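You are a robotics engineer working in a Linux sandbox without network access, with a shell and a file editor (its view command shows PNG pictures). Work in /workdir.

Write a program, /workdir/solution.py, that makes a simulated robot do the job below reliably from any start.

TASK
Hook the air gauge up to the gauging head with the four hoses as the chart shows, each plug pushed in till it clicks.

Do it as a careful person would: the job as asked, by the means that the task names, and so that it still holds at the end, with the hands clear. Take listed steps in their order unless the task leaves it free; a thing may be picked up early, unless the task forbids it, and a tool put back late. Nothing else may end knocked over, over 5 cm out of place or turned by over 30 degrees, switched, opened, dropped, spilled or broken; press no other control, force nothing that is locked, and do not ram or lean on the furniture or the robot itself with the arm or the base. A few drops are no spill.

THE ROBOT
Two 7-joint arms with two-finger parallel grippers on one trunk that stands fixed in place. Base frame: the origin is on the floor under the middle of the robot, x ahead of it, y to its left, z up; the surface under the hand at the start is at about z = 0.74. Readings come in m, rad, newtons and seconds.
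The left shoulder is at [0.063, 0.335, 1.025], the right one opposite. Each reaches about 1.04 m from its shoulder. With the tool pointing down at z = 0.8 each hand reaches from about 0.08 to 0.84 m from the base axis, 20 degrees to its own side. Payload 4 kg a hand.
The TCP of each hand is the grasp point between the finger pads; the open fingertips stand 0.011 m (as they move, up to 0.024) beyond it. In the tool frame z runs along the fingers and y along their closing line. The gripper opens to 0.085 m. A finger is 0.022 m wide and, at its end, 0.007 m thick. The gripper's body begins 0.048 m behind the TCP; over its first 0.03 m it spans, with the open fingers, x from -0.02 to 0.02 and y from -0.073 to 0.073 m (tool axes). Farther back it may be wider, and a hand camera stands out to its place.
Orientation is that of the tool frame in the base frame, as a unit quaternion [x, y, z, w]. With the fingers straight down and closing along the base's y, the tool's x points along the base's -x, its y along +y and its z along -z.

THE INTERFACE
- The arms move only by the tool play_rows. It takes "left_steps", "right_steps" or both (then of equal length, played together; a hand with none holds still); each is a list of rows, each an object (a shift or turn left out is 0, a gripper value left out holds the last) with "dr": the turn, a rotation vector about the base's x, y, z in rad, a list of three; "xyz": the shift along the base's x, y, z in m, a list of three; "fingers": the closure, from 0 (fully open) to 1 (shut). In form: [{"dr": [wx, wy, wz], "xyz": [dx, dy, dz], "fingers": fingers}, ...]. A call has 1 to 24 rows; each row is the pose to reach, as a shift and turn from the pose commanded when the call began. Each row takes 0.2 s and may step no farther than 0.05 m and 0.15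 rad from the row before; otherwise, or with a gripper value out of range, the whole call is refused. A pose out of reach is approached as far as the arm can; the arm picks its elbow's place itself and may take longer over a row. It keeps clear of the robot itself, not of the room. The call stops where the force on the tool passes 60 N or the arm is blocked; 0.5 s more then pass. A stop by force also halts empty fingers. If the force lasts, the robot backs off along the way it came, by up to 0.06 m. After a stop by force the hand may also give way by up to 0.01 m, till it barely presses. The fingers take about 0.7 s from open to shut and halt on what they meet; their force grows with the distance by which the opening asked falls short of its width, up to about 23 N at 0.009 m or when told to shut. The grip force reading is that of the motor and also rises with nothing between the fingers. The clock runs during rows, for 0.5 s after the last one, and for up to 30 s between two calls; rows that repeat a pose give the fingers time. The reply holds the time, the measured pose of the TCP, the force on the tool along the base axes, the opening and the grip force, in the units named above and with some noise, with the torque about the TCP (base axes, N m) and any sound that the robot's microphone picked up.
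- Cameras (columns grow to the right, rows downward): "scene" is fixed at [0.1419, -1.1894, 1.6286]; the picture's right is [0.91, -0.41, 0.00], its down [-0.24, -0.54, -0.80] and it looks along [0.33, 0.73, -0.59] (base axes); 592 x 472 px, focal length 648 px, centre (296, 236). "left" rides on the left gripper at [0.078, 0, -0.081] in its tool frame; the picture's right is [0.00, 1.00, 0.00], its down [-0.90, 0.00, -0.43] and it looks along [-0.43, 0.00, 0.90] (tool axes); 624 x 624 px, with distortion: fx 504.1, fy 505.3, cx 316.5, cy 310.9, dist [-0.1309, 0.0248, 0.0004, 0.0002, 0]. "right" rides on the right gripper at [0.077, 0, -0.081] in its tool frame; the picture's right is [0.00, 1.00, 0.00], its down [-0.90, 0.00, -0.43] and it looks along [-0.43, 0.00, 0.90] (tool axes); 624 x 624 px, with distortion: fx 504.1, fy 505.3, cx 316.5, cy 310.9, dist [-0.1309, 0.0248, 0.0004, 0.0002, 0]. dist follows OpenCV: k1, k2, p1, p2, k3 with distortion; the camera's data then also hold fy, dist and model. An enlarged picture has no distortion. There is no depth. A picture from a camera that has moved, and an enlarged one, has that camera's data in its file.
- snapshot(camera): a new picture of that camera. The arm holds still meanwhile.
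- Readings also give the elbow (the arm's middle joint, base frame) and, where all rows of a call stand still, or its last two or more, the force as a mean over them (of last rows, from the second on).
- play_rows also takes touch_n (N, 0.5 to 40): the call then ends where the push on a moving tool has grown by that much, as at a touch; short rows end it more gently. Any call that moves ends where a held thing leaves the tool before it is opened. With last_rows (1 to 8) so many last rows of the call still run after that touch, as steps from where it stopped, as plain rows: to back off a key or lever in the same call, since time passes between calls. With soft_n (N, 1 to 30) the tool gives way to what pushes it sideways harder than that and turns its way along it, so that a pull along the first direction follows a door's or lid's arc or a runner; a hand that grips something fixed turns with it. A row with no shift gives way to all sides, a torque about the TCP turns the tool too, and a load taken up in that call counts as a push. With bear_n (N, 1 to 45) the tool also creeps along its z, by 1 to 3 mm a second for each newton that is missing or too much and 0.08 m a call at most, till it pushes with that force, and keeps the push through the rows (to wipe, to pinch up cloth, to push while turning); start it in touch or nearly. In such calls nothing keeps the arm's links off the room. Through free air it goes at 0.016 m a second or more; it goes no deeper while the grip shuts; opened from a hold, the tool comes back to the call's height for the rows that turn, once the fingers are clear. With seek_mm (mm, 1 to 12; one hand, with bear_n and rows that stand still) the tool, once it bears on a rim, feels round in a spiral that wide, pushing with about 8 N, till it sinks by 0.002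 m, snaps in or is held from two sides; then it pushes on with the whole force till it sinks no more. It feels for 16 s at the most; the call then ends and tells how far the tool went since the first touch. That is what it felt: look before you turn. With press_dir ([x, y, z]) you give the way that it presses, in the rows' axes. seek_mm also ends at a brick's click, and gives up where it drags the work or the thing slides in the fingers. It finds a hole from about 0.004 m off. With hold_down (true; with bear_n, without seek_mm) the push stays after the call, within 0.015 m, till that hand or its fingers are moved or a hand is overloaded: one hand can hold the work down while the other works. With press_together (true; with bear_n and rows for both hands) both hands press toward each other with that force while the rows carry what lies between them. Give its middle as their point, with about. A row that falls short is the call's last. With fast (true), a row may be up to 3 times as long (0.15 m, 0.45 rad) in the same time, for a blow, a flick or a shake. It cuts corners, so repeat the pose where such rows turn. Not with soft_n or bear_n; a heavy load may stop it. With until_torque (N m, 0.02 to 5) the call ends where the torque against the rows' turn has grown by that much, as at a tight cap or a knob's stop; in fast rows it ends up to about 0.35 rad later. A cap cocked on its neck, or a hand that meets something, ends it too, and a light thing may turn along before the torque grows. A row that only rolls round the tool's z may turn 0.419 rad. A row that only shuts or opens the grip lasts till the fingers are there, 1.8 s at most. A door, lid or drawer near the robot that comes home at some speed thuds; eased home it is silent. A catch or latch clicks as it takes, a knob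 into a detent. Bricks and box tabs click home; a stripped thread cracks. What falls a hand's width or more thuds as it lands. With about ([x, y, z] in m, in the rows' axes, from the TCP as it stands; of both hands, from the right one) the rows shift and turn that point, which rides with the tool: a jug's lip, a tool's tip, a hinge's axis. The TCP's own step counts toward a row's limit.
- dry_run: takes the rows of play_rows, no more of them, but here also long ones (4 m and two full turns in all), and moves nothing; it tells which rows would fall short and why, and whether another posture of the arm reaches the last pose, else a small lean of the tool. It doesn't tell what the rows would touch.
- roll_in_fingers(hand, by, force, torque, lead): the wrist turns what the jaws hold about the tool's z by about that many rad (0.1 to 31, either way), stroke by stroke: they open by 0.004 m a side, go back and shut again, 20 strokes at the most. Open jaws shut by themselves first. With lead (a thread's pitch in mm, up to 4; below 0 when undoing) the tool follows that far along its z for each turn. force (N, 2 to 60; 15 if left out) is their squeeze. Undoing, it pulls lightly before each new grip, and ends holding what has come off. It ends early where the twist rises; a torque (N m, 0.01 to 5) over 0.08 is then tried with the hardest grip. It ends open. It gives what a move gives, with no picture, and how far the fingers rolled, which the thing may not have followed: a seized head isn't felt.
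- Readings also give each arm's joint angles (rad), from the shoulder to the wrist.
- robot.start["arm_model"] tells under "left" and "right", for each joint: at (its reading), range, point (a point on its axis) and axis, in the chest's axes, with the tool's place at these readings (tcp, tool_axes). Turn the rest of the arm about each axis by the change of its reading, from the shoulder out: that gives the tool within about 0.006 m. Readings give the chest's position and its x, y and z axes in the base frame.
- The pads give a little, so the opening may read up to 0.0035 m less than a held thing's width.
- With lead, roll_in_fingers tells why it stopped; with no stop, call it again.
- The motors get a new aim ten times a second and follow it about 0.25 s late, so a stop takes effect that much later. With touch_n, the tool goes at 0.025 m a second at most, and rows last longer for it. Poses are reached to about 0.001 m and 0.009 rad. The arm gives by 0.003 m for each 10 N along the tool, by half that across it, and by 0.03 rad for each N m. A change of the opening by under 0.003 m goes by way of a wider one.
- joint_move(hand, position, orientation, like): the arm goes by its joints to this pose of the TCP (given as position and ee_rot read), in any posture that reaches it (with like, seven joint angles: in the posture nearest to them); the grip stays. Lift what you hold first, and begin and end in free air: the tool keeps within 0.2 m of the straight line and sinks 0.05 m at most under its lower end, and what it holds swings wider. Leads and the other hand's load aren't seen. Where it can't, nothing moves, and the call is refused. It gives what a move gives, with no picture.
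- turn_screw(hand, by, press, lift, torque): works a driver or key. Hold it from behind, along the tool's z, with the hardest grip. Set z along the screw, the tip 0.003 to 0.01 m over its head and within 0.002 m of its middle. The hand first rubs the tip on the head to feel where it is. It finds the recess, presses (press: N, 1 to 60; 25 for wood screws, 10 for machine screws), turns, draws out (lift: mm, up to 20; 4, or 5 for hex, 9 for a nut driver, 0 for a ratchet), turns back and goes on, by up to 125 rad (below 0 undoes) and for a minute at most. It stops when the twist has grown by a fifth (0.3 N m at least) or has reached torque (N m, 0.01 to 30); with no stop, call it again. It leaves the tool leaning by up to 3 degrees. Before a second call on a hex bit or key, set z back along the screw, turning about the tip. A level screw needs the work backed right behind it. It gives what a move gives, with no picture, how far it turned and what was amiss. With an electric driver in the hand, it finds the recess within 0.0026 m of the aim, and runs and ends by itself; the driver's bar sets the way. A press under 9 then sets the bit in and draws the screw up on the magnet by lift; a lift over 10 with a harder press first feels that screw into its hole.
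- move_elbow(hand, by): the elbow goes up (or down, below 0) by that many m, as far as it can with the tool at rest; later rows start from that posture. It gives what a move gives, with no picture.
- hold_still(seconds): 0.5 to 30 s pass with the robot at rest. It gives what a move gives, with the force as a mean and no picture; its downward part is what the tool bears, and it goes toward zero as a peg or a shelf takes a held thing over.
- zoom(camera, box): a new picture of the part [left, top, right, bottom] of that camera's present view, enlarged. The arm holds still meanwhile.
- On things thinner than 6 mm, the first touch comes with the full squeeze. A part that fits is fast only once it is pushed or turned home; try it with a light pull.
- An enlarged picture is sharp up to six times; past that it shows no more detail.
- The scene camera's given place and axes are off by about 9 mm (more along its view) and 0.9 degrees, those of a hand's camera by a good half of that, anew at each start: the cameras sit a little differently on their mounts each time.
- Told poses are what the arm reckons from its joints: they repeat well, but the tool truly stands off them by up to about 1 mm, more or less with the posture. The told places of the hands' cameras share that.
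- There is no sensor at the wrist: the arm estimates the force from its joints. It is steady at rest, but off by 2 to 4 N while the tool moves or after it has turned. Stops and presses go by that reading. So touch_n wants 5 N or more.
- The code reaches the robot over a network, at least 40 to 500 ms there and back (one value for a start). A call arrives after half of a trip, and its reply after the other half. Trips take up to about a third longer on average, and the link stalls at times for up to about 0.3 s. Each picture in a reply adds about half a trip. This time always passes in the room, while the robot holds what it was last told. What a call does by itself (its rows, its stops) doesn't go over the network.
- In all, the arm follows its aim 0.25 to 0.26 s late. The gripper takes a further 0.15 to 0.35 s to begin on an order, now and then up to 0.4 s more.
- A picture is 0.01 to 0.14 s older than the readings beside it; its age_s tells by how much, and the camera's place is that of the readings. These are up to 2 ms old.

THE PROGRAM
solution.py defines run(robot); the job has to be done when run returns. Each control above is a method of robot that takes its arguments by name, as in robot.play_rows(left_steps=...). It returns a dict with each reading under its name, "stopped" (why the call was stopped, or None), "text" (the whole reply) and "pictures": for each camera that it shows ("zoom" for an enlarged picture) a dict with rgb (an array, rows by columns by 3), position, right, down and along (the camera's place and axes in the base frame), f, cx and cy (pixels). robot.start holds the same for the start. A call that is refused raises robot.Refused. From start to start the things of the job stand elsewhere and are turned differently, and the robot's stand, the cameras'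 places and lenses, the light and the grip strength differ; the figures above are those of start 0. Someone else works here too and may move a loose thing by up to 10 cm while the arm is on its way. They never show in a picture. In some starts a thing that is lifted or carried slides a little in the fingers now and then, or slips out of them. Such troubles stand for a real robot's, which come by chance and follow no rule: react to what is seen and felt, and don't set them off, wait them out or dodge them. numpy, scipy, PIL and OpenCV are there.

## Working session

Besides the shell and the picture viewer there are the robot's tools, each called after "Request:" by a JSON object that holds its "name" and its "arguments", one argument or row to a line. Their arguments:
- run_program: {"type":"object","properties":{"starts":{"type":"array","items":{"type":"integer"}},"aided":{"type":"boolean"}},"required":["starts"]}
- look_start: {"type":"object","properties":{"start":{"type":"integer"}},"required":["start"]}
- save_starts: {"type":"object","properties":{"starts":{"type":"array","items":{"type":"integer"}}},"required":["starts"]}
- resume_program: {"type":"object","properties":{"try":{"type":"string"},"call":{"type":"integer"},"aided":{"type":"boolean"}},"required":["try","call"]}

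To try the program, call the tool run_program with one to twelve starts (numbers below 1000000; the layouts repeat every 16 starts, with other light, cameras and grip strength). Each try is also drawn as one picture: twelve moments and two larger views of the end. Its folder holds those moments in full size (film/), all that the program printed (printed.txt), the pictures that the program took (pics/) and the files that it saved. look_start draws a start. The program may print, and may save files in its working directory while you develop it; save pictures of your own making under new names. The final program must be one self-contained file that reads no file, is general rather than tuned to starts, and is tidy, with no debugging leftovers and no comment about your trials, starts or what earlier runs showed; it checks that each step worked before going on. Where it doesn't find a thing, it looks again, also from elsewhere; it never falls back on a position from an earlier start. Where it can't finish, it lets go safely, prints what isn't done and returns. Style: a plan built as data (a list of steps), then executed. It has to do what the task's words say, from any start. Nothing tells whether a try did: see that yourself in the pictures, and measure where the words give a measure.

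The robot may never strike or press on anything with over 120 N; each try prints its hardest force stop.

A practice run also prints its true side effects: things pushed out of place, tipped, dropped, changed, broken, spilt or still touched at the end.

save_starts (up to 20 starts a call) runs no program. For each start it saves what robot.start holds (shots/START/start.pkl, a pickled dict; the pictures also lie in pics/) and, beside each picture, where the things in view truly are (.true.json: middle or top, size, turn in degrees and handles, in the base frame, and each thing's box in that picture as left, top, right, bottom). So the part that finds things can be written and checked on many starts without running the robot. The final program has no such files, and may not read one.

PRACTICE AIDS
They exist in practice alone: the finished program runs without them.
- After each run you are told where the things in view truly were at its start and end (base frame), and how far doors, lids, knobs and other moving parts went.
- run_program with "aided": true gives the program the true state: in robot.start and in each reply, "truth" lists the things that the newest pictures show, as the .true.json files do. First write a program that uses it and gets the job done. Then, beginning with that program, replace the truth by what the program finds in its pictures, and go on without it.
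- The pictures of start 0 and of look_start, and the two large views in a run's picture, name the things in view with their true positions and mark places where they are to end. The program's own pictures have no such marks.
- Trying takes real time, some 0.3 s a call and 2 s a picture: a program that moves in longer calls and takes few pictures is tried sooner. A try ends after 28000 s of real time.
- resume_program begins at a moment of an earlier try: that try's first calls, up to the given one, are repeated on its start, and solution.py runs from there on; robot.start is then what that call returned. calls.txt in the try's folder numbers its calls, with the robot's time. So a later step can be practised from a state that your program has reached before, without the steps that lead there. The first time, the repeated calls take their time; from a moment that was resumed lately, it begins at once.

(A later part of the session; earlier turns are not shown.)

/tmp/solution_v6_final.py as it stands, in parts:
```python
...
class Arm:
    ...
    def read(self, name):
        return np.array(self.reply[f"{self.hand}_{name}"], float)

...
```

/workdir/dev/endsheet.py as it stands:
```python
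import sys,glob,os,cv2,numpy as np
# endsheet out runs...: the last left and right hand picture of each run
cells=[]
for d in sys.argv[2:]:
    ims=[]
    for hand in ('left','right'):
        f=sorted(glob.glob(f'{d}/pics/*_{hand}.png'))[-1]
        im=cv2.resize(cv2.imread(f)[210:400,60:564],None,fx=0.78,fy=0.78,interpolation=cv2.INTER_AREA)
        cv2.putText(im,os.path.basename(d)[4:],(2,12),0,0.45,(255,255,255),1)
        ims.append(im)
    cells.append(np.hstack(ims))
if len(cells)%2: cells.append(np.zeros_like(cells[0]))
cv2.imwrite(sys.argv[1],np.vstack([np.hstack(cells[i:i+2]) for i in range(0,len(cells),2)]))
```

Request:
{"name": "run_program", "arguments": {
  "starts": [206,207,208,209,210],
  "aided": false
}}

```text
start 206: the program ran to its end; ended at 541 s after 329 calls; force stops 0; side effects: none; picture: runs/026_start206/film.png
truly, at the start (base frame, m): red hose middle [0.445, -0.175, 0.743]; red plug middle [0.591, -0.21, 0.747], turned -116.0 degrees; red plug middle [0.563, -0.268, 0.747], turned -116.0 degrees; blue hose middle [0.656, 0.495, 0.743]; blue plug middle [0.803, 0.465, 0.747], turned -114.0 degrees; blue plug middle [0.777, 0.406, 0.747], turned -114.0 degrees; yellow hose middle [0.437, 0.381, 0.743]; yellow plug middle [0.586, 0.397, 0.747], turned -96.0 degrees; yellow plug middle [0.579, 0.333, 0.747], turned -96.0 degrees; green hose middle [0.587, -0.353, 0.743]; green plug middle [0.707, -0.263, 0.747], turned -66.0 degrees; green plug middle [0.733, -0.322, 0.747], turned -66.0 degrees; air gauge middle [0.681, 0.166, 0.9], turned -92.0 degrees
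truly, at the end (base frame, m): red hose middle [0.543, 0.068, 0.768]; red plug middle [0.659, -0.088, 0.78], turned -92.0 degrees; red plug middle [0.601, 0.244, 0.78], turned -90.0 degrees; blue hose middle [0.508, 0.079, 0.775]; blue plug middle [0.66, 0.011, 0.78], turned -91.0 degrees; blue plug middle [0.598, 0.194, 0.78], turned -92.0 degrees; yellow hose middle [0.52, 0.001, 0.769]; yellow plug middle [0.658, -0.138, 0.78], turned -92.0 degrees; yellow plug middle [0.596, 0.144, 0.78], turned -91.0 degrees; green hose middle [0.499, -0.002, 0.782]; green plug middle [0.66, -0.039, 0.78], turned -91.0 degrees; green plug middle [0.594, 0.094, 0.78], turned -92.0 degrees
All eight plugs are home.

start 207: the program ran to its end; ended at 578 s after 352 calls; force stops 0; side effects: none; picture: runs/026_start207/film.png
truly, at the start (base frame, m): red hose middle [0.434, -0.308, 0.744]; red plug middle [0.584, -0.296, 0.747], turned -98.0 degrees; red plug middle [0.574, -0.359, 0.747], turned -96.0 degrees; blue hose middle [0.459, 0.405, 0.743]; blue plug middle [0.606, 0.431, 0.747], turned -92.0 degrees; blue plug middle [0.604, 0.367, 0.747], turned -92.0 degrees; yellow hose middle [0.586, 0.353, 0.744]; yellow plug middle [0.734, 0.328, 0.747], turned -112.0 degrees; yellow plug middle [0.71, 0.269, 0.747], turned -112.0 degrees; green hose middle [0.605, -0.361, 0.743]; green plug middle [0.752, -0.389, 0.747], turned -113.0 degrees; green plug middle [0.727, -0.448, 0.747], turned -113.0 degrees; air gauge middle [0.69, 0.059, 0.9], turned -89.0 degrees
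truly, at the end (base frame, m): red hose middle [0.527, -0.041, 0.769]; red plug middle [0.642, -0.196, 0.78], turned -90.0 degrees; red plug middle [0.605, 0.132, 0.78], turned -87.0 degrees; blue hose middle [0.498, -0.027, 0.772]; blue plug middle [0.64, -0.097, 0.78], turned -89.0 degrees; blue plug middle [0.606, 0.083, 0.78], turned -89.0 degrees; yellow hose middle [0.512, -0.103, 0.768]; yellow plug middle [0.642, -0.246, 0.78], turned -91.0 degrees; yellow plug middle [0.607, 0.033, 0.78], turned -89.0 degrees; green hose middle [0.491, -0.106, 0.784]; green plug middle [0.641, -0.146, 0.78], turned -89.0 degrees; green plug middle [0.607, -0.017, 0.78], turned -89.0 degrees
All eight plugs are home.

start 208: the program ran to its end; ended at 677 s after 378 calls; force stops 0; side effects: none; picture: runs/026_start208/film.png
truly, at the start (base frame, m): red hose middle [0.54, -0.318, 0.743]; red plug middle [0.689, -0.329, 0.747], turned -107.0 degrees; red plug middle [0.67, -0.391, 0.747], turned -107.0 degrees; blue hose middle [0.493, 0.311, 0.743]; blue plug middle [0.626, 0.38, 0.747], turned -75.0 degrees; blue plug middle [0.643, 0.318, 0.747], turned -75.0 degrees; yellow hose middle [0.344, 0.225, 0.744]; yellow plug middle [0.479, 0.29, 0.747], turned -76.0 degrees; yellow plug middle [0.494, 0.227, 0.747], turned -77.0 degrees; green hose middle [0.378, -0.539, 0.743]; green plug middle [0.493, -0.443, 0.747], turned -63.0 degrees; green plug middle [0.522, -0.5, 0.747], turned -63.0 degrees; air gauge middle [0.601, 0.065, 0.9], turned -93.0 degrees; gauging head middle [0.622, -0.178, 0.816], turned -101.0 degrees
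truly, at the end (base frame, m): red hose middle [0.449, -0.016, 0.771]; red plug middle [0.522, 0.144, 0.78], turned -91.0 degrees; blue hose middle [0.413, -0.005, 0.765]; blue plug middle [0.554, -0.089, 0.78], turned -101.0 degrees; blue plug middle [0.518, 0.094, 0.78], turned -93.0 degrees; yellow hose middle [0.42, -0.094, 0.758]; yellow plug middle [0.517, 0.044, 0.78], turned -91.0 degrees; green hose middle [0.4, -0.078, 0.758]; green plug middle [0.515, -0.006, 0.78], turned -92.0 degrees
All eight plugs are home.

start 209: the program ran to its end; ended at 593 s after 347 calls; force stops 0; side effects: none; picture: runs/026_start209/film.png
truly, at the start (base frame, m): red hose middle [0.311, -0.173, 0.743]; red plug middle [0.456, -0.208, 0.747], turned -116.0 degrees; red plug middle [0.428, -0.266, 0.747], turned -116.0 degrees; blue hose middle [0.508, 0.345, 0.743]; blue plug middle [0.656, 0.362, 0.747], turned -96.0 degrees; blue plug middle [0.65, 0.298, 0.747], turned -96.0 degrees; yellow hose middle [0.348, 0.251, 0.743]; yellow plug middle [0.496, 0.271, 0.747], turned -94.0 degrees; yellow plug middle [0.491, 0.208, 0.747], turned -94.0 degrees; green hose middle [0.404, -0.435, 0.743]; green plug middle [0.549, -0.396, 0.747], turned -88.0 degrees; green plug middle [0.551, -0.46, 0.747], turned -88.0 degrees; air gauge middle [0.558, 0.07, 0.9], turned -85.0 degrees; gauging head middle [0.58, -0.174, 0.816], turned -88.0 degrees
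truly, at the end (base frame, m): red hose middle [0.388, -0.044, 0.768]; red plug middle [0.469, 0.137, 0.78], turned -83.0 degrees; blue hose middle [0.358, -0.025, 0.771]; blue plug middle [0.495, -0.103, 0.781], turned -88.0 degrees; blue plug middle [0.472, 0.088, 0.78], turned -85.0 degrees; yellow hose middle [0.375, -0.104, 0.768]; yellow plug middle [0.478, 0.038, 0.78], turned -85.0 degrees; green hose middle [0.356, -0.105, 0.781]; green plug middle [0.482, -0.012, 0.78], turned -85.0 degrees
All eight plugs are home.

start 210: the program ran to its end; ended at 723 s after 365 calls; force stops 0; side effects: none; picture: runs/026_start210/film.png
truly, at the start (base frame, m): red hose middle [0.414, -0.262, 0.743]; red plug middle [0.533, -0.171, 0.747], turned -65.0 degrees; red plug middle [0.56, -0.229, 0.747], turned -65.0 degrees; blue hose middle [0.387, 0.406, 0.743]; blue plug middle [0.523, 0.469, 0.747], turned -78.0 degrees; blue plug middle [0.537, 0.406, 0.747], turned -78.0 degrees; yellow hose middle [0.603, 0.386, 0.743]; yellow plug middle [0.749, 0.352, 0.747], turned -115.0 degrees; yellow plug middle [0.721, 0.294, 0.747], turned -115.0 degrees; green hose middle [0.426, -0.409, 0.743]; green plug middle [0.575, -0.392, 0.747], turned -96.0 degrees; green plug middle [0.568, -0.456, 0.747], turned -96.0 degrees; gauging head middle [0.697, -0.13, 0.816], turned -91.0 degrees
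truly, at the end (base frame, m): red hose middle [0.511, 0.017, 0.759]; red plug middle [0.646, 0.177, 0.78], turned -86.0 degrees; blue hose middle [0.509, 0.049, 0.761]; blue plug middle [0.616, -0.053, 0.78], turned -92.0 degrees; blue plug middle [0.649, 0.127, 0.78], turned -87.0 degrees; yellow hose middle [0.513, -0.05, 0.776]; yellow plug middle [0.611, -0.203, 0.78], turned -92.0 degrees; yellow plug middle [0.651, 0.077, 0.78], turned -87.0 degrees; green hose middle [0.505, -0.021, 0.759]; green plug middle [0.615, -0.103, 0.78], turned -92.0 degrees; green plug middle [0.653, 0.027, 0.78], turned -87.0 degrees
All eight plugs are home.
```

```bash
cd /workdir && cmp solution.py /tmp/solution_v6_final.py && echo same; ls runs | tail -6
```

```text
same
025_start205
026_start206
026_start207
026_start208
026_start209
026_start210
```

Request:
{"name": "run_program", "arguments": {
  "starts": [211,212,213,214,215],
  "aided": false
}}

```text
start 211: the program ran to its end; ended at 593 s after 336 calls; force stops 0; side effects: none; picture: runs/027_start211/film.png
truly, at the start (base frame, m): red hose middle [0.588, -0.286, 0.743]; red plug middle [0.733, -0.322, 0.747], turned -116.0 degrees; red plug middle [0.705, -0.379, 0.747], turned -116.0 degrees; blue hose middle [0.616, 0.469, 0.743]; blue plug middle [0.763, 0.44, 0.747], turned -114.0 degrees; blue plug middle [0.737, 0.381, 0.747], turned -114.0 degrees; yellow hose middle [0.495, 0.283, 0.743]; yellow plug middle [0.636, 0.331, 0.747], turned -84.0 degrees; yellow plug middle [0.644, 0.268, 0.747], turned -84.0 degrees; green hose middle [0.459, -0.422, 0.743]; green plug middle [0.605, -0.385, 0.747], turned -88.0 degrees; green plug middle [0.606, -0.449, 0.747],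 turned -88.0 degrees; air gauge middle [0.682, 0.124, 0.9], turned -99.0 degrees; gauging head middle [0.663, -0.122, 0.816], turned -97.0 degrees
truly, at the end (base frame, m): red hose middle [0.491, 0.044, 0.769]; red plug middle [0.578, -0.136, 0.78], turned -98.0 degrees; red plug middle [0.612, 0.21, 0.78], turned -98.0 degrees; blue hose middle [0.473, 0.071, 0.776]; blue plug middle [0.59, -0.037, 0.78], turned -97.0 degrees; blue plug middle [0.604, 0.161, 0.78], turned -98.0 degrees; yellow hose middle [0.491, -0.024, 0.761]; yellow plug middle [0.571, -0.185, 0.78], turned -99.0 degrees; yellow plug middle [0.596, 0.112, 0.78], turned -98.0 degrees; green hose middle [0.458, 0.009, 0.759]; green plug middle [0.585, -0.086, 0.78], turned -98.0 degrees; green plug middle [0.588, 0.063, 0.78], turned -98.0 degrees
All eight plugs are home.

start 212: the program ran to its end; ended at 535 s after 323 calls; force stops 0; side effects: none; picture: runs/027_start212/film.png
truly, at the start (base frame, m): red hose middle [0.322, -0.166, 0.742]; red plug middle [0.469, -0.192, 0.747], turned -112.0 degrees; red plug middle [0.445, -0.251, 0.747], turned -112.0 degrees; blue hose middle [0.573, 0.38, 0.743]; blue plug middle [0.717, 0.421, 0.747], turned -86.0 degrees; blue plug middle [0.721, 0.357, 0.747], turned -86.0 degrees; yellow hose middle [0.357, 0.325, 0.743]; yellow plug middle [0.498, 0.275, 0.747], turned -122.0 degrees; yellow plug middle [0.464, 0.22, 0.747], turned -122.0 degrees; green hose middle [0.367, -0.3, 0.743]; green plug middle [0.517, -0.303, 0.747], turned -104.0 degrees; green plug middle [0.502, -0.365, 0.747], turned -104.0 degrees; air gauge middle [0.66, 0.126, 0.9], turned -97.0 degrees; gauging head middle [0.626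, -0.122, 0.816], turned -97.0 degrees
truly, at the end (base frame, m): red hose middle [0.47, 0.046, 0.77]; red plug middle [0.586, 0.209, 0.78], turned -95.0 degrees; blue hose middle [0.442, 0.073, 0.769]; blue plug middle [0.553, -0.037, 0.78], turned -98.0 degrees; blue plug middle [0.581, 0.16, 0.78], turned -97.0 degrees; yellow hose middle [0.444, -0.013, 0.768]; yellow plug middle [0.574, 0.111, 0.78], turned -97.0 degrees; green hose middle [0.423, -0.005, 0.774]; green plug middle [0.568, 0.061, 0.78], turned -97.0 degrees
All eight plugs are home.

start 213: the program ran to its end; ended at 688 s after 371 calls; force stops 0; side effects: none; picture: runs/027_start213/film.png
truly, at the start (base frame, m): red hose middle [0.351, -0.324, 0.743]; red plug middle [0.462, -0.223, 0.747], turned -60.0 degrees; red plug middle [0.492, -0.276, 0.747], turned -60.0 degrees; blue hose middle [0.459, 0.395, 0.745]; blue plug middle [0.598, 0.451, 0.747], turned -85.0 degrees; blue plug middle [0.608, 0.389, 0.747], turned -81.0 degrees; yellow hose middle [0.363, 0.38, 0.744]; yellow plug middle [0.511, 0.384, 0.747], turned -96.0 degrees; yellow plug middle [0.504, 0.334, 0.747], turned -99.0 degrees; green hose middle [0.41, -0.327, 0.748]; green plug middle [0.548, -0.336, 0.748], turned 93.0 degrees; green plug middle [0.546, -0.387, 0.747], turned 63.0 degrees; air gauge middle [0.599, 0.173, 0.9], turned -87.0 degrees; gauging head middle [0.571, -0.07, 0.816], turned -94.0 degrees
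truly, at the end (base frame, m): red hose middle [0.394, 0.071, 0.767]; red plug middle [0.487, -0.089, 0.78], turned -94.0 degrees; red plug middle [0.512, 0.243, 0.78], turned -85.0 degrees; blue hose middle [0.379, 0.115, 0.769]; blue plug middle [0.492, 0.011, 0.781], turned -94.0 degrees; blue plug middle [0.515, 0.194, 0.78], turned -87.0 degrees; yellow hose middle [0.38, 0.019, 0.774]; yellow plug middle [0.483, -0.139, 0.78], turned -94.0 degrees; yellow plug middle [0.516, 0.144, 0.78], turned -87.0 degrees; green hose middle [0.37, 0.065, 0.761]; green plug middle [0.489, -0.039, 0.78], turned 85.0 degrees; green plug middle [0.52, 0.094, 0.78], turned 93.0 degrees; shell box middle [0.43, -0.875, 0.754], turned -86.0 degrees
All eight plugs are home.

start 214: the program ran to its end; ended at 616 s after 347 calls; force stops 0; side effects: none; picture: runs/027_start214/film.png
truly, at the start (base frame, m): red hose middle [0.536, -0.233, 0.745]; red plug middle [0.663, -0.198, 0.747], turned -66.0 degrees; red plug middle [0.689, -0.256, 0.747], turned -66.0 degrees; blue hose middle [0.488, 0.516, 0.743]; blue plug middle [0.632, 0.559, 0.747], turned -86.0 degrees; blue plug middle [0.637, 0.495, 0.747], turned -86.0 degrees; yellow hose middle [0.508, 0.358, 0.743]; yellow plug middle [0.637, 0.434, 0.747], turned -72.0 degrees; yellow plug middle [0.657, 0.374, 0.747], turned -72.0 degrees; green hose middle [0.342, -0.226, 0.743]; green plug middle [0.49, -0.201, 0.747], turned -93.0 degrees; green plug middle [0.487, -0.265, 0.747], turned -93.0 degrees; gauging head middle [0.653, -0.025, 0.816], turned -88.0 degrees; air gauge middle [0.575, 0.208, 0.9], turned -86.0 degrees
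truly, at the end (base frame, m): red hose middle [0.446, 0.093, 0.765]; red plug middle [0.486, 0.276, 0.78], turned -84.0 degrees; blue hose middle [0.412, 0.107, 0.766]; blue plug middle [0.567, 0.047, 0.781], turned -89.0 degrees; blue plug middle [0.491, 0.227, 0.78], turned -86.0 degrees; yellow hose middle [0.451, 0.025, 0.759]; yellow plug middle [0.495, 0.177, 0.78], turned -85.0 degrees; green hose middle [0.411, 0.028, 0.761]; green plug middle [0.499, 0.127, 0.78], turned -85.0 degrees; shell box middle [0.48, -0.825, 0.754], turned -86.0 degrees; air gauge middle [0.575, 0.208, 0.9], turned -86.0 degrees
All eight plugs are home.

start 215: the program ran to its end; ended at 622 s after 345 calls; force stops 0; side effects: none; picture: runs/027_start215/film.png
truly, at the start (base frame, m): red hose middle [0.523, -0.304, 0.743]; red plug middle [0.666, -0.262, 0.747], turned -86.0 degrees; red plug middle [0.671, -0.326, 0.747], turned -86.0 degrees; blue hose middle [0.444, 0.476, 0.743]; blue plug middle [0.59, 0.444, 0.747], turned -115.0 degrees; blue plug middle [0.564, 0.386, 0.747], turned -114.0 degrees; yellow hose middle [0.674, 0.357, 0.743]; yellow plug middle [0.828, 0.366, 0.747], turned -125.0 degrees; yellow plug middle [0.791, 0.313, 0.747], turned -125.0 degrees; green hose middle [0.521, -0.48, 0.743]; green plug middle [0.644, -0.395, 0.747], turned -68.0 degrees; green plug middle [0.668, -0.454, 0.747], turned -68.0 degrees; air gauge middle [0.649, 0.12, 0.9], turned -84.0 degrees
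truly, at the end (base frame, m): red hose middle [0.498, 0.004, 0.77]; red plug middle [0.627, -0.146, 0.78], turned -87.0 degrees; red plug middle [0.559, 0.186, 0.78], turned -83.0 degrees; blue hose middle [0.476, 0.011, 0.764]; blue plug middle [0.621, -0.046, 0.78], turned -87.0 degrees; blue plug middle [0.564, 0.136, 0.78], turned -83.0 degrees; yellow hose middle [0.481, -0.061, 0.772]; yellow plug middle [0.63, -0.195, 0.78], turned -87.0 degrees; yellow plug middle [0.569, 0.087, 0.78], turned -84.0 degrees; green hose middle [0.472, -0.059, 0.763]; green plug middle [0.623, -0.096, 0.78], turned -87.0 degrees; green plug middle [0.574, 0.037, 0.78], turned -84.0 degrees
All eight plugs are home.
```

```bash
cd /workdir && cmp solution.py /tmp/solution_v6_final.py && echo same; python dev/endsheet.py /tmp/end4.png runs/026_* runs/027_*
python - <<'E'
import glob,cv2,numpy as np,os
rows=[]
for d in sorted(glob.glob('/workdir/runs/026_*')+glob.glob('/workdir/runs/027_*')):
    P=sorted(glob.glob(d+'/pics/*.png')); z=[i for i,f in enumerate(P) if 'zoom' in f]
    print(os.path.basename(d),'zooms',len(z),'pictures between zooms',[b-a-1 for a,b in zip(z,z[1:])],'before',z[0],'after',len(P)-z[-1]-1,open(d+'/printed.txt').read().strip())
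    ims=[cv2.resize(cv2.imread(P[i])[:,130:-130],(84,140),interpolation=cv2.INTER_AREA) for i in z][:8]
    r=np.hstack(ims); cv2.putText(r,d[-3:],(2,12),0,0.45,(255,255,255),1); rows.append(r)
cv2.imwrite('/tmp/z.png',np.vstack([np.hstack(rows[i:i+2]) for i in range(0,10,2)]))
E
```

```text
same
026_start206 zooms 10 pictures between zooms [3, 3, 3, 3, 3, 3, 0, 0, 3] before 28 after 3 All eight plugs are home.
026_start207 zooms 8 pictures between zooms [3, 3, 3, 3, 3, 3, 3] before 34 after 3 All eight plugs are home.
026_start208 zooms 8 pictures between zooms [7, 3, 3, 3, 6, 3, 3] before 33 after 3 All eight plugs are home.
026_start209 zooms 8 pictures between zooms [3, 5, 3, 3, 3, 3, 4] before 30 after 3 All eight plugs are home.
026_start210 zooms 8 pictures between zooms [5, 3, 3, 3, 7, 3, 3] before 30 after 3 All eight plugs are home.
027_start211 zooms 8 pictures between zooms [4, 3, 3, 3, 3, 3, 3] before 32 after 3 All eight plugs are home.
027_start212 zooms 8 pictures between zooms [3, 3, 3, 3, 3, 3, 3] before 30 after 3 All eight plugs are home.
027_start213 zooms 8 pictures between zooms [3, 3, 3, 3, 11, 3, 4] before 30 after 3 All eight plugs are home.
027_start214 zooms 8 pictures between zooms [4, 3, 7, 3, 3, 3, 4] before 27 after 3 All eight plugs are home.
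027_start215 zooms 8 pictures between zooms [4, 3, 3, 3, 3, 3, 4] before 32 after 3 All eight plugs are home.
```

View /tmp/end4.png

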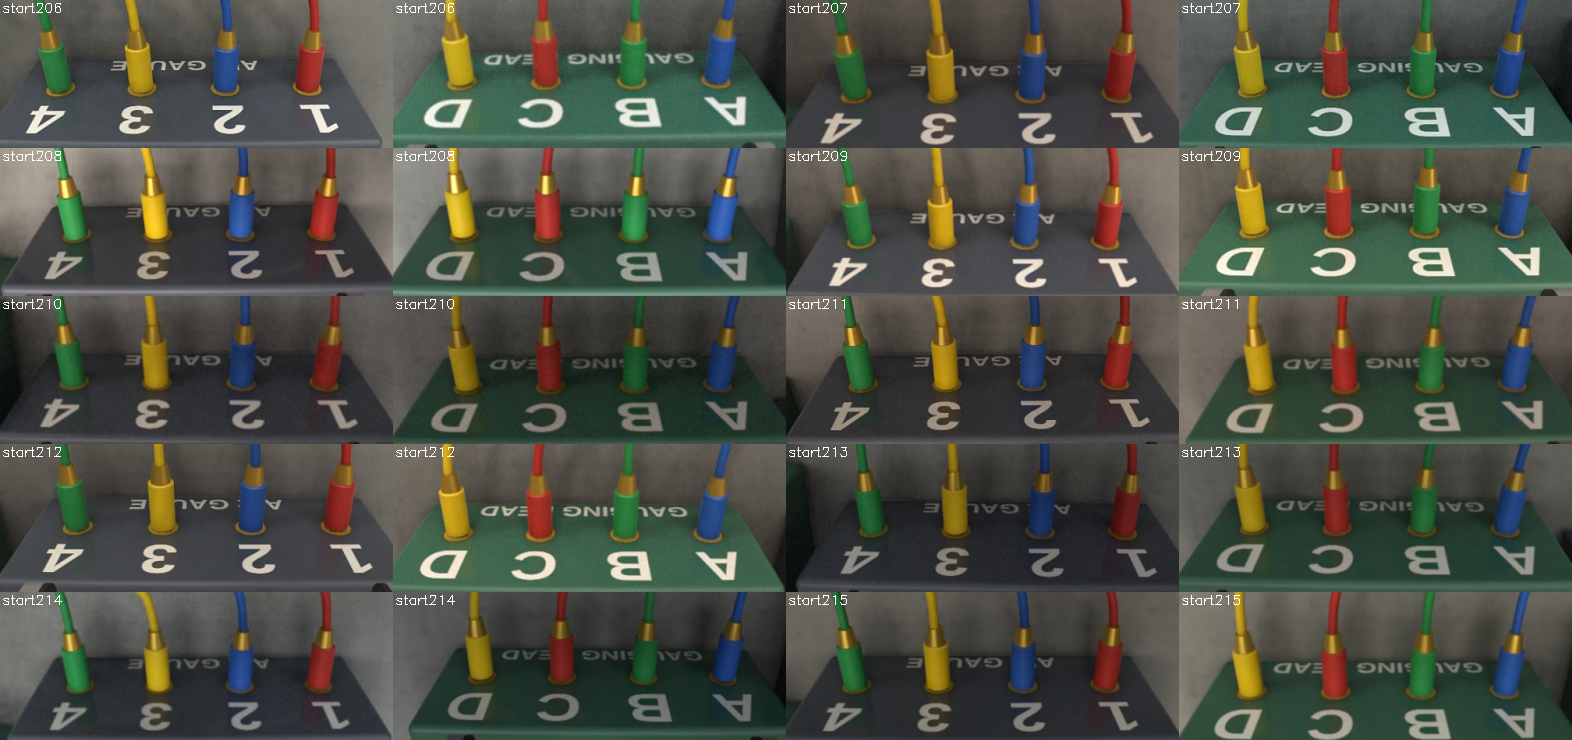

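View /tmp/z.png

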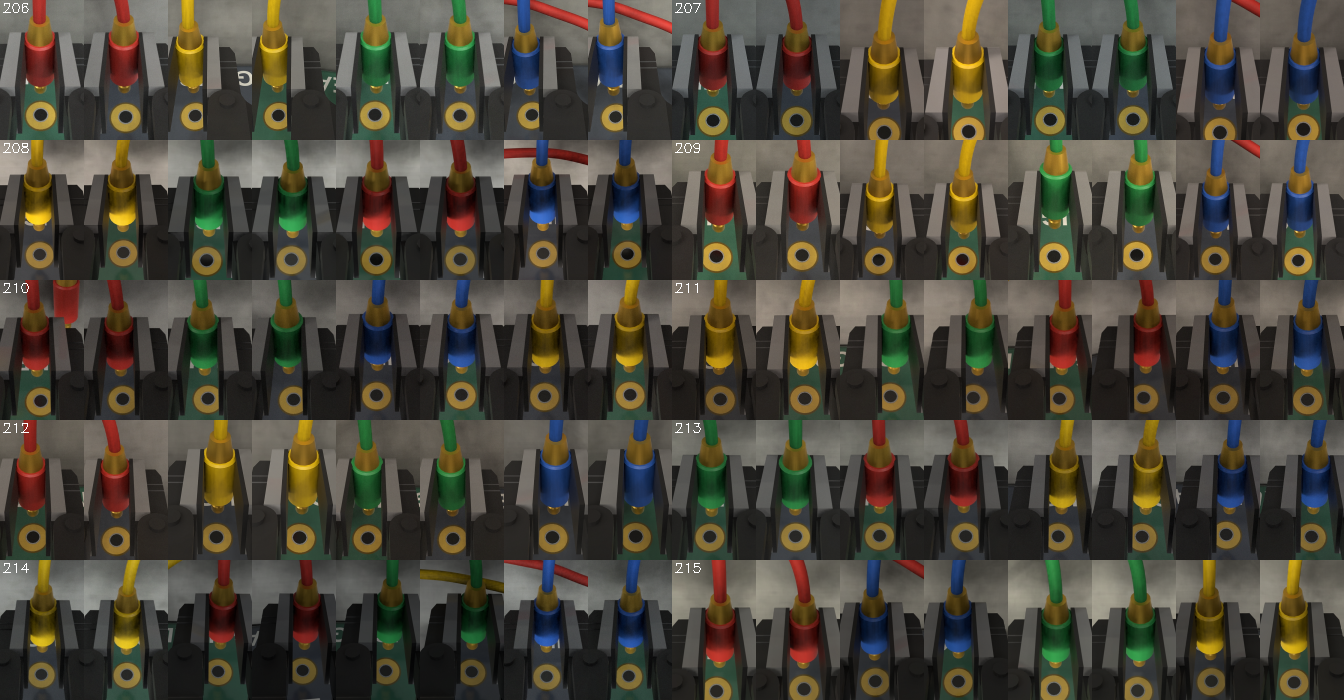

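```bash
cd /workdir && python - <<'E'
import glob,cv2,numpy as np,os
rows=[]
def cell(f,tag):
    im=cv2.resize(cv2.imread(f),(140,140),interpolation=cv2.INTER_AREA); cv2.putText(im,tag+':'+os.path.basename(f)[:3],(2,11),0,0.4,(0,255,255),1); return im
for d in sorted(glob.glob('runs/026_*')+glob.glob('runs/027_*')):
    P=sorted(glob.glob(d+'/pics/*.png')); z=[i for i,f in enumerate(P) if 'zoom' in f]
    S=[P[a+1:b] for a,b in zip(z,z[1:]) if b-a-1>4]
    if z[0]>30: S.append(P[z[0]-8:z[0]])
    for s in S: rows.append([cell(f,d[-3:]) for f in s])
rows=[np.hstack(r+[np.zeros_like(r[0])]*(11-len(r))) for r in rows]
cv2.imwrite('/tmp/s1.png',np.vstack(rows))
d='runs/026_start206'
Z=sorted(glob.glob(d+'/pics/*zoom.png'))[6:9]
cv2.imwrite('/tmp/s2.png',np.hstack([cv2.resize(cv2.imread(f),(400,400),interpolation=cv2.INTER_AREA) for f in Z])); print(Z)
C=open(d+'/calls.txt').read().split('\n'); k=[i for i,l in enumerate(C) if 'zoom' in l]
print(' | '.join(C[k[6]:k[8]+12]))
E
```

```text
['runs/026_start206/pics/311_zoom.png', 'runs/026_start206/pics/317_zoom.png', 'runs/026_start206/pics/319_zoom.png']
272 452.6 s zoom | 273 454.6 s play_rows | 274 456.7 s play_rows | 275 457.9 s play_rows | 276 459.8 s play_rows | 277 461.0 s play_rows | 278 461.2 s zoom | 279 463.1 s play_rows | 280 463.2 s zoom | 281 465.5 s play_rows | 282 467.3 s play_rows | 283 468.6 s play_rows | 284 469.8 s play_rows | 285 471.0 s play_rows | 286 472.2 s play_rows | 287 473.4 s play_rows | 288 475.1 s play_rows | 289 476.7 s play_rows | 290 478.3 s play_rows | 291 478.5 s snapshot
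```

View /tmp/s1.png

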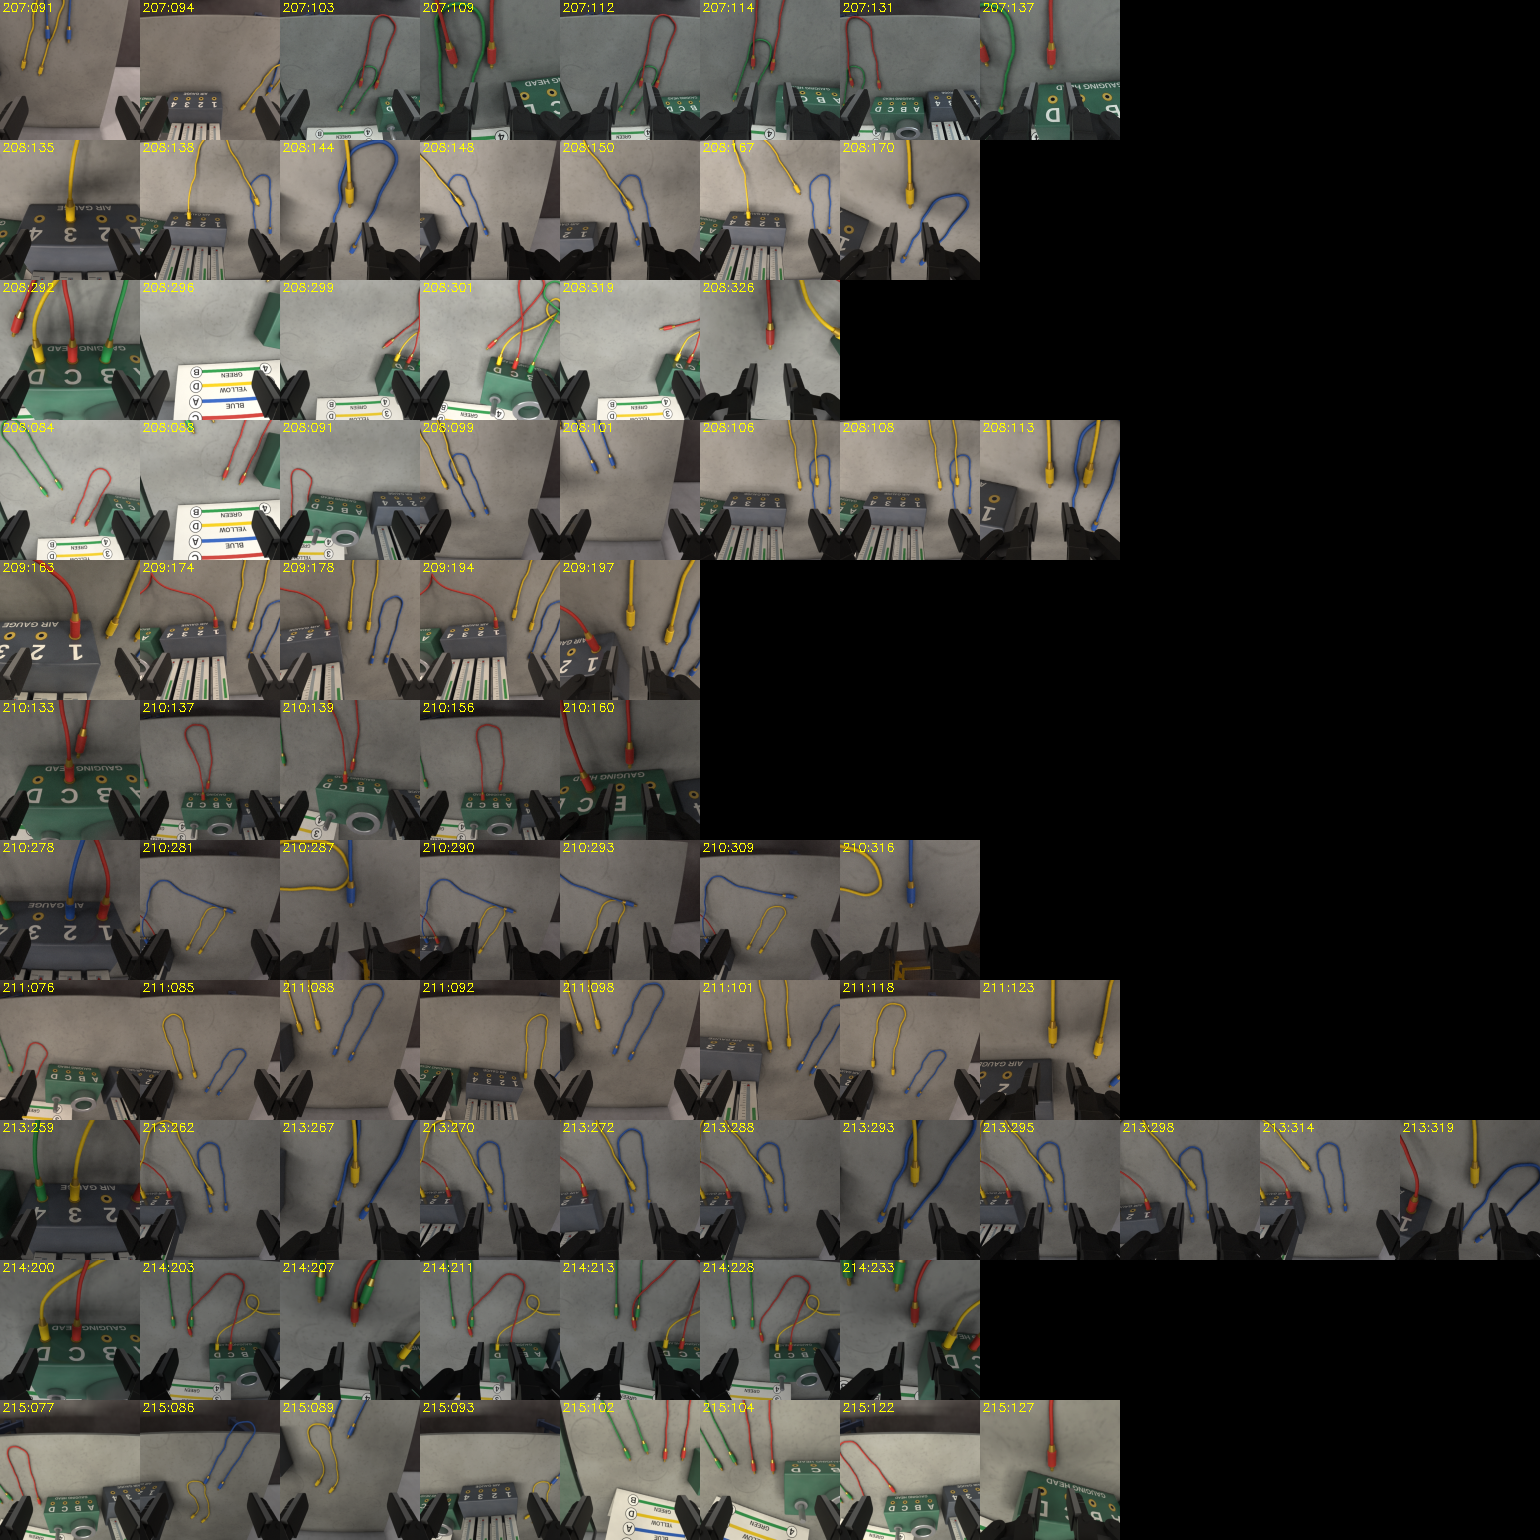

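View /tmp/s2.png

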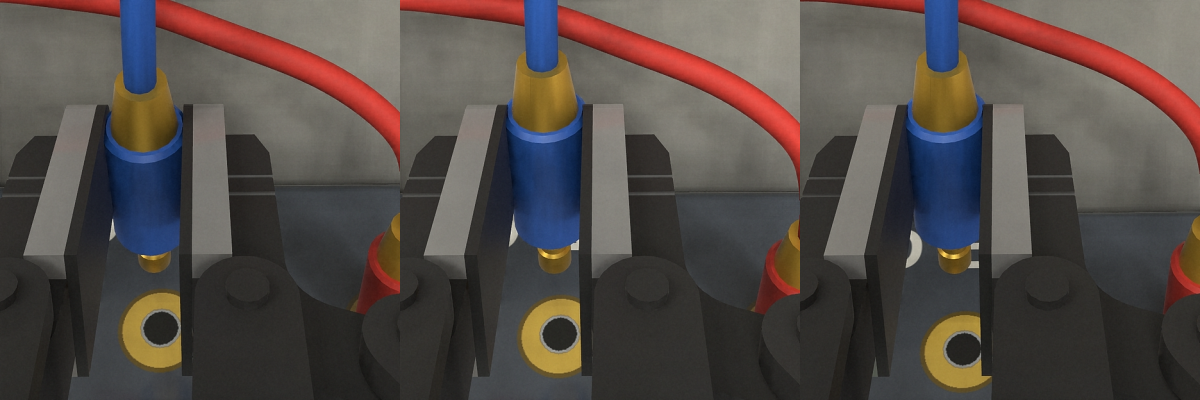

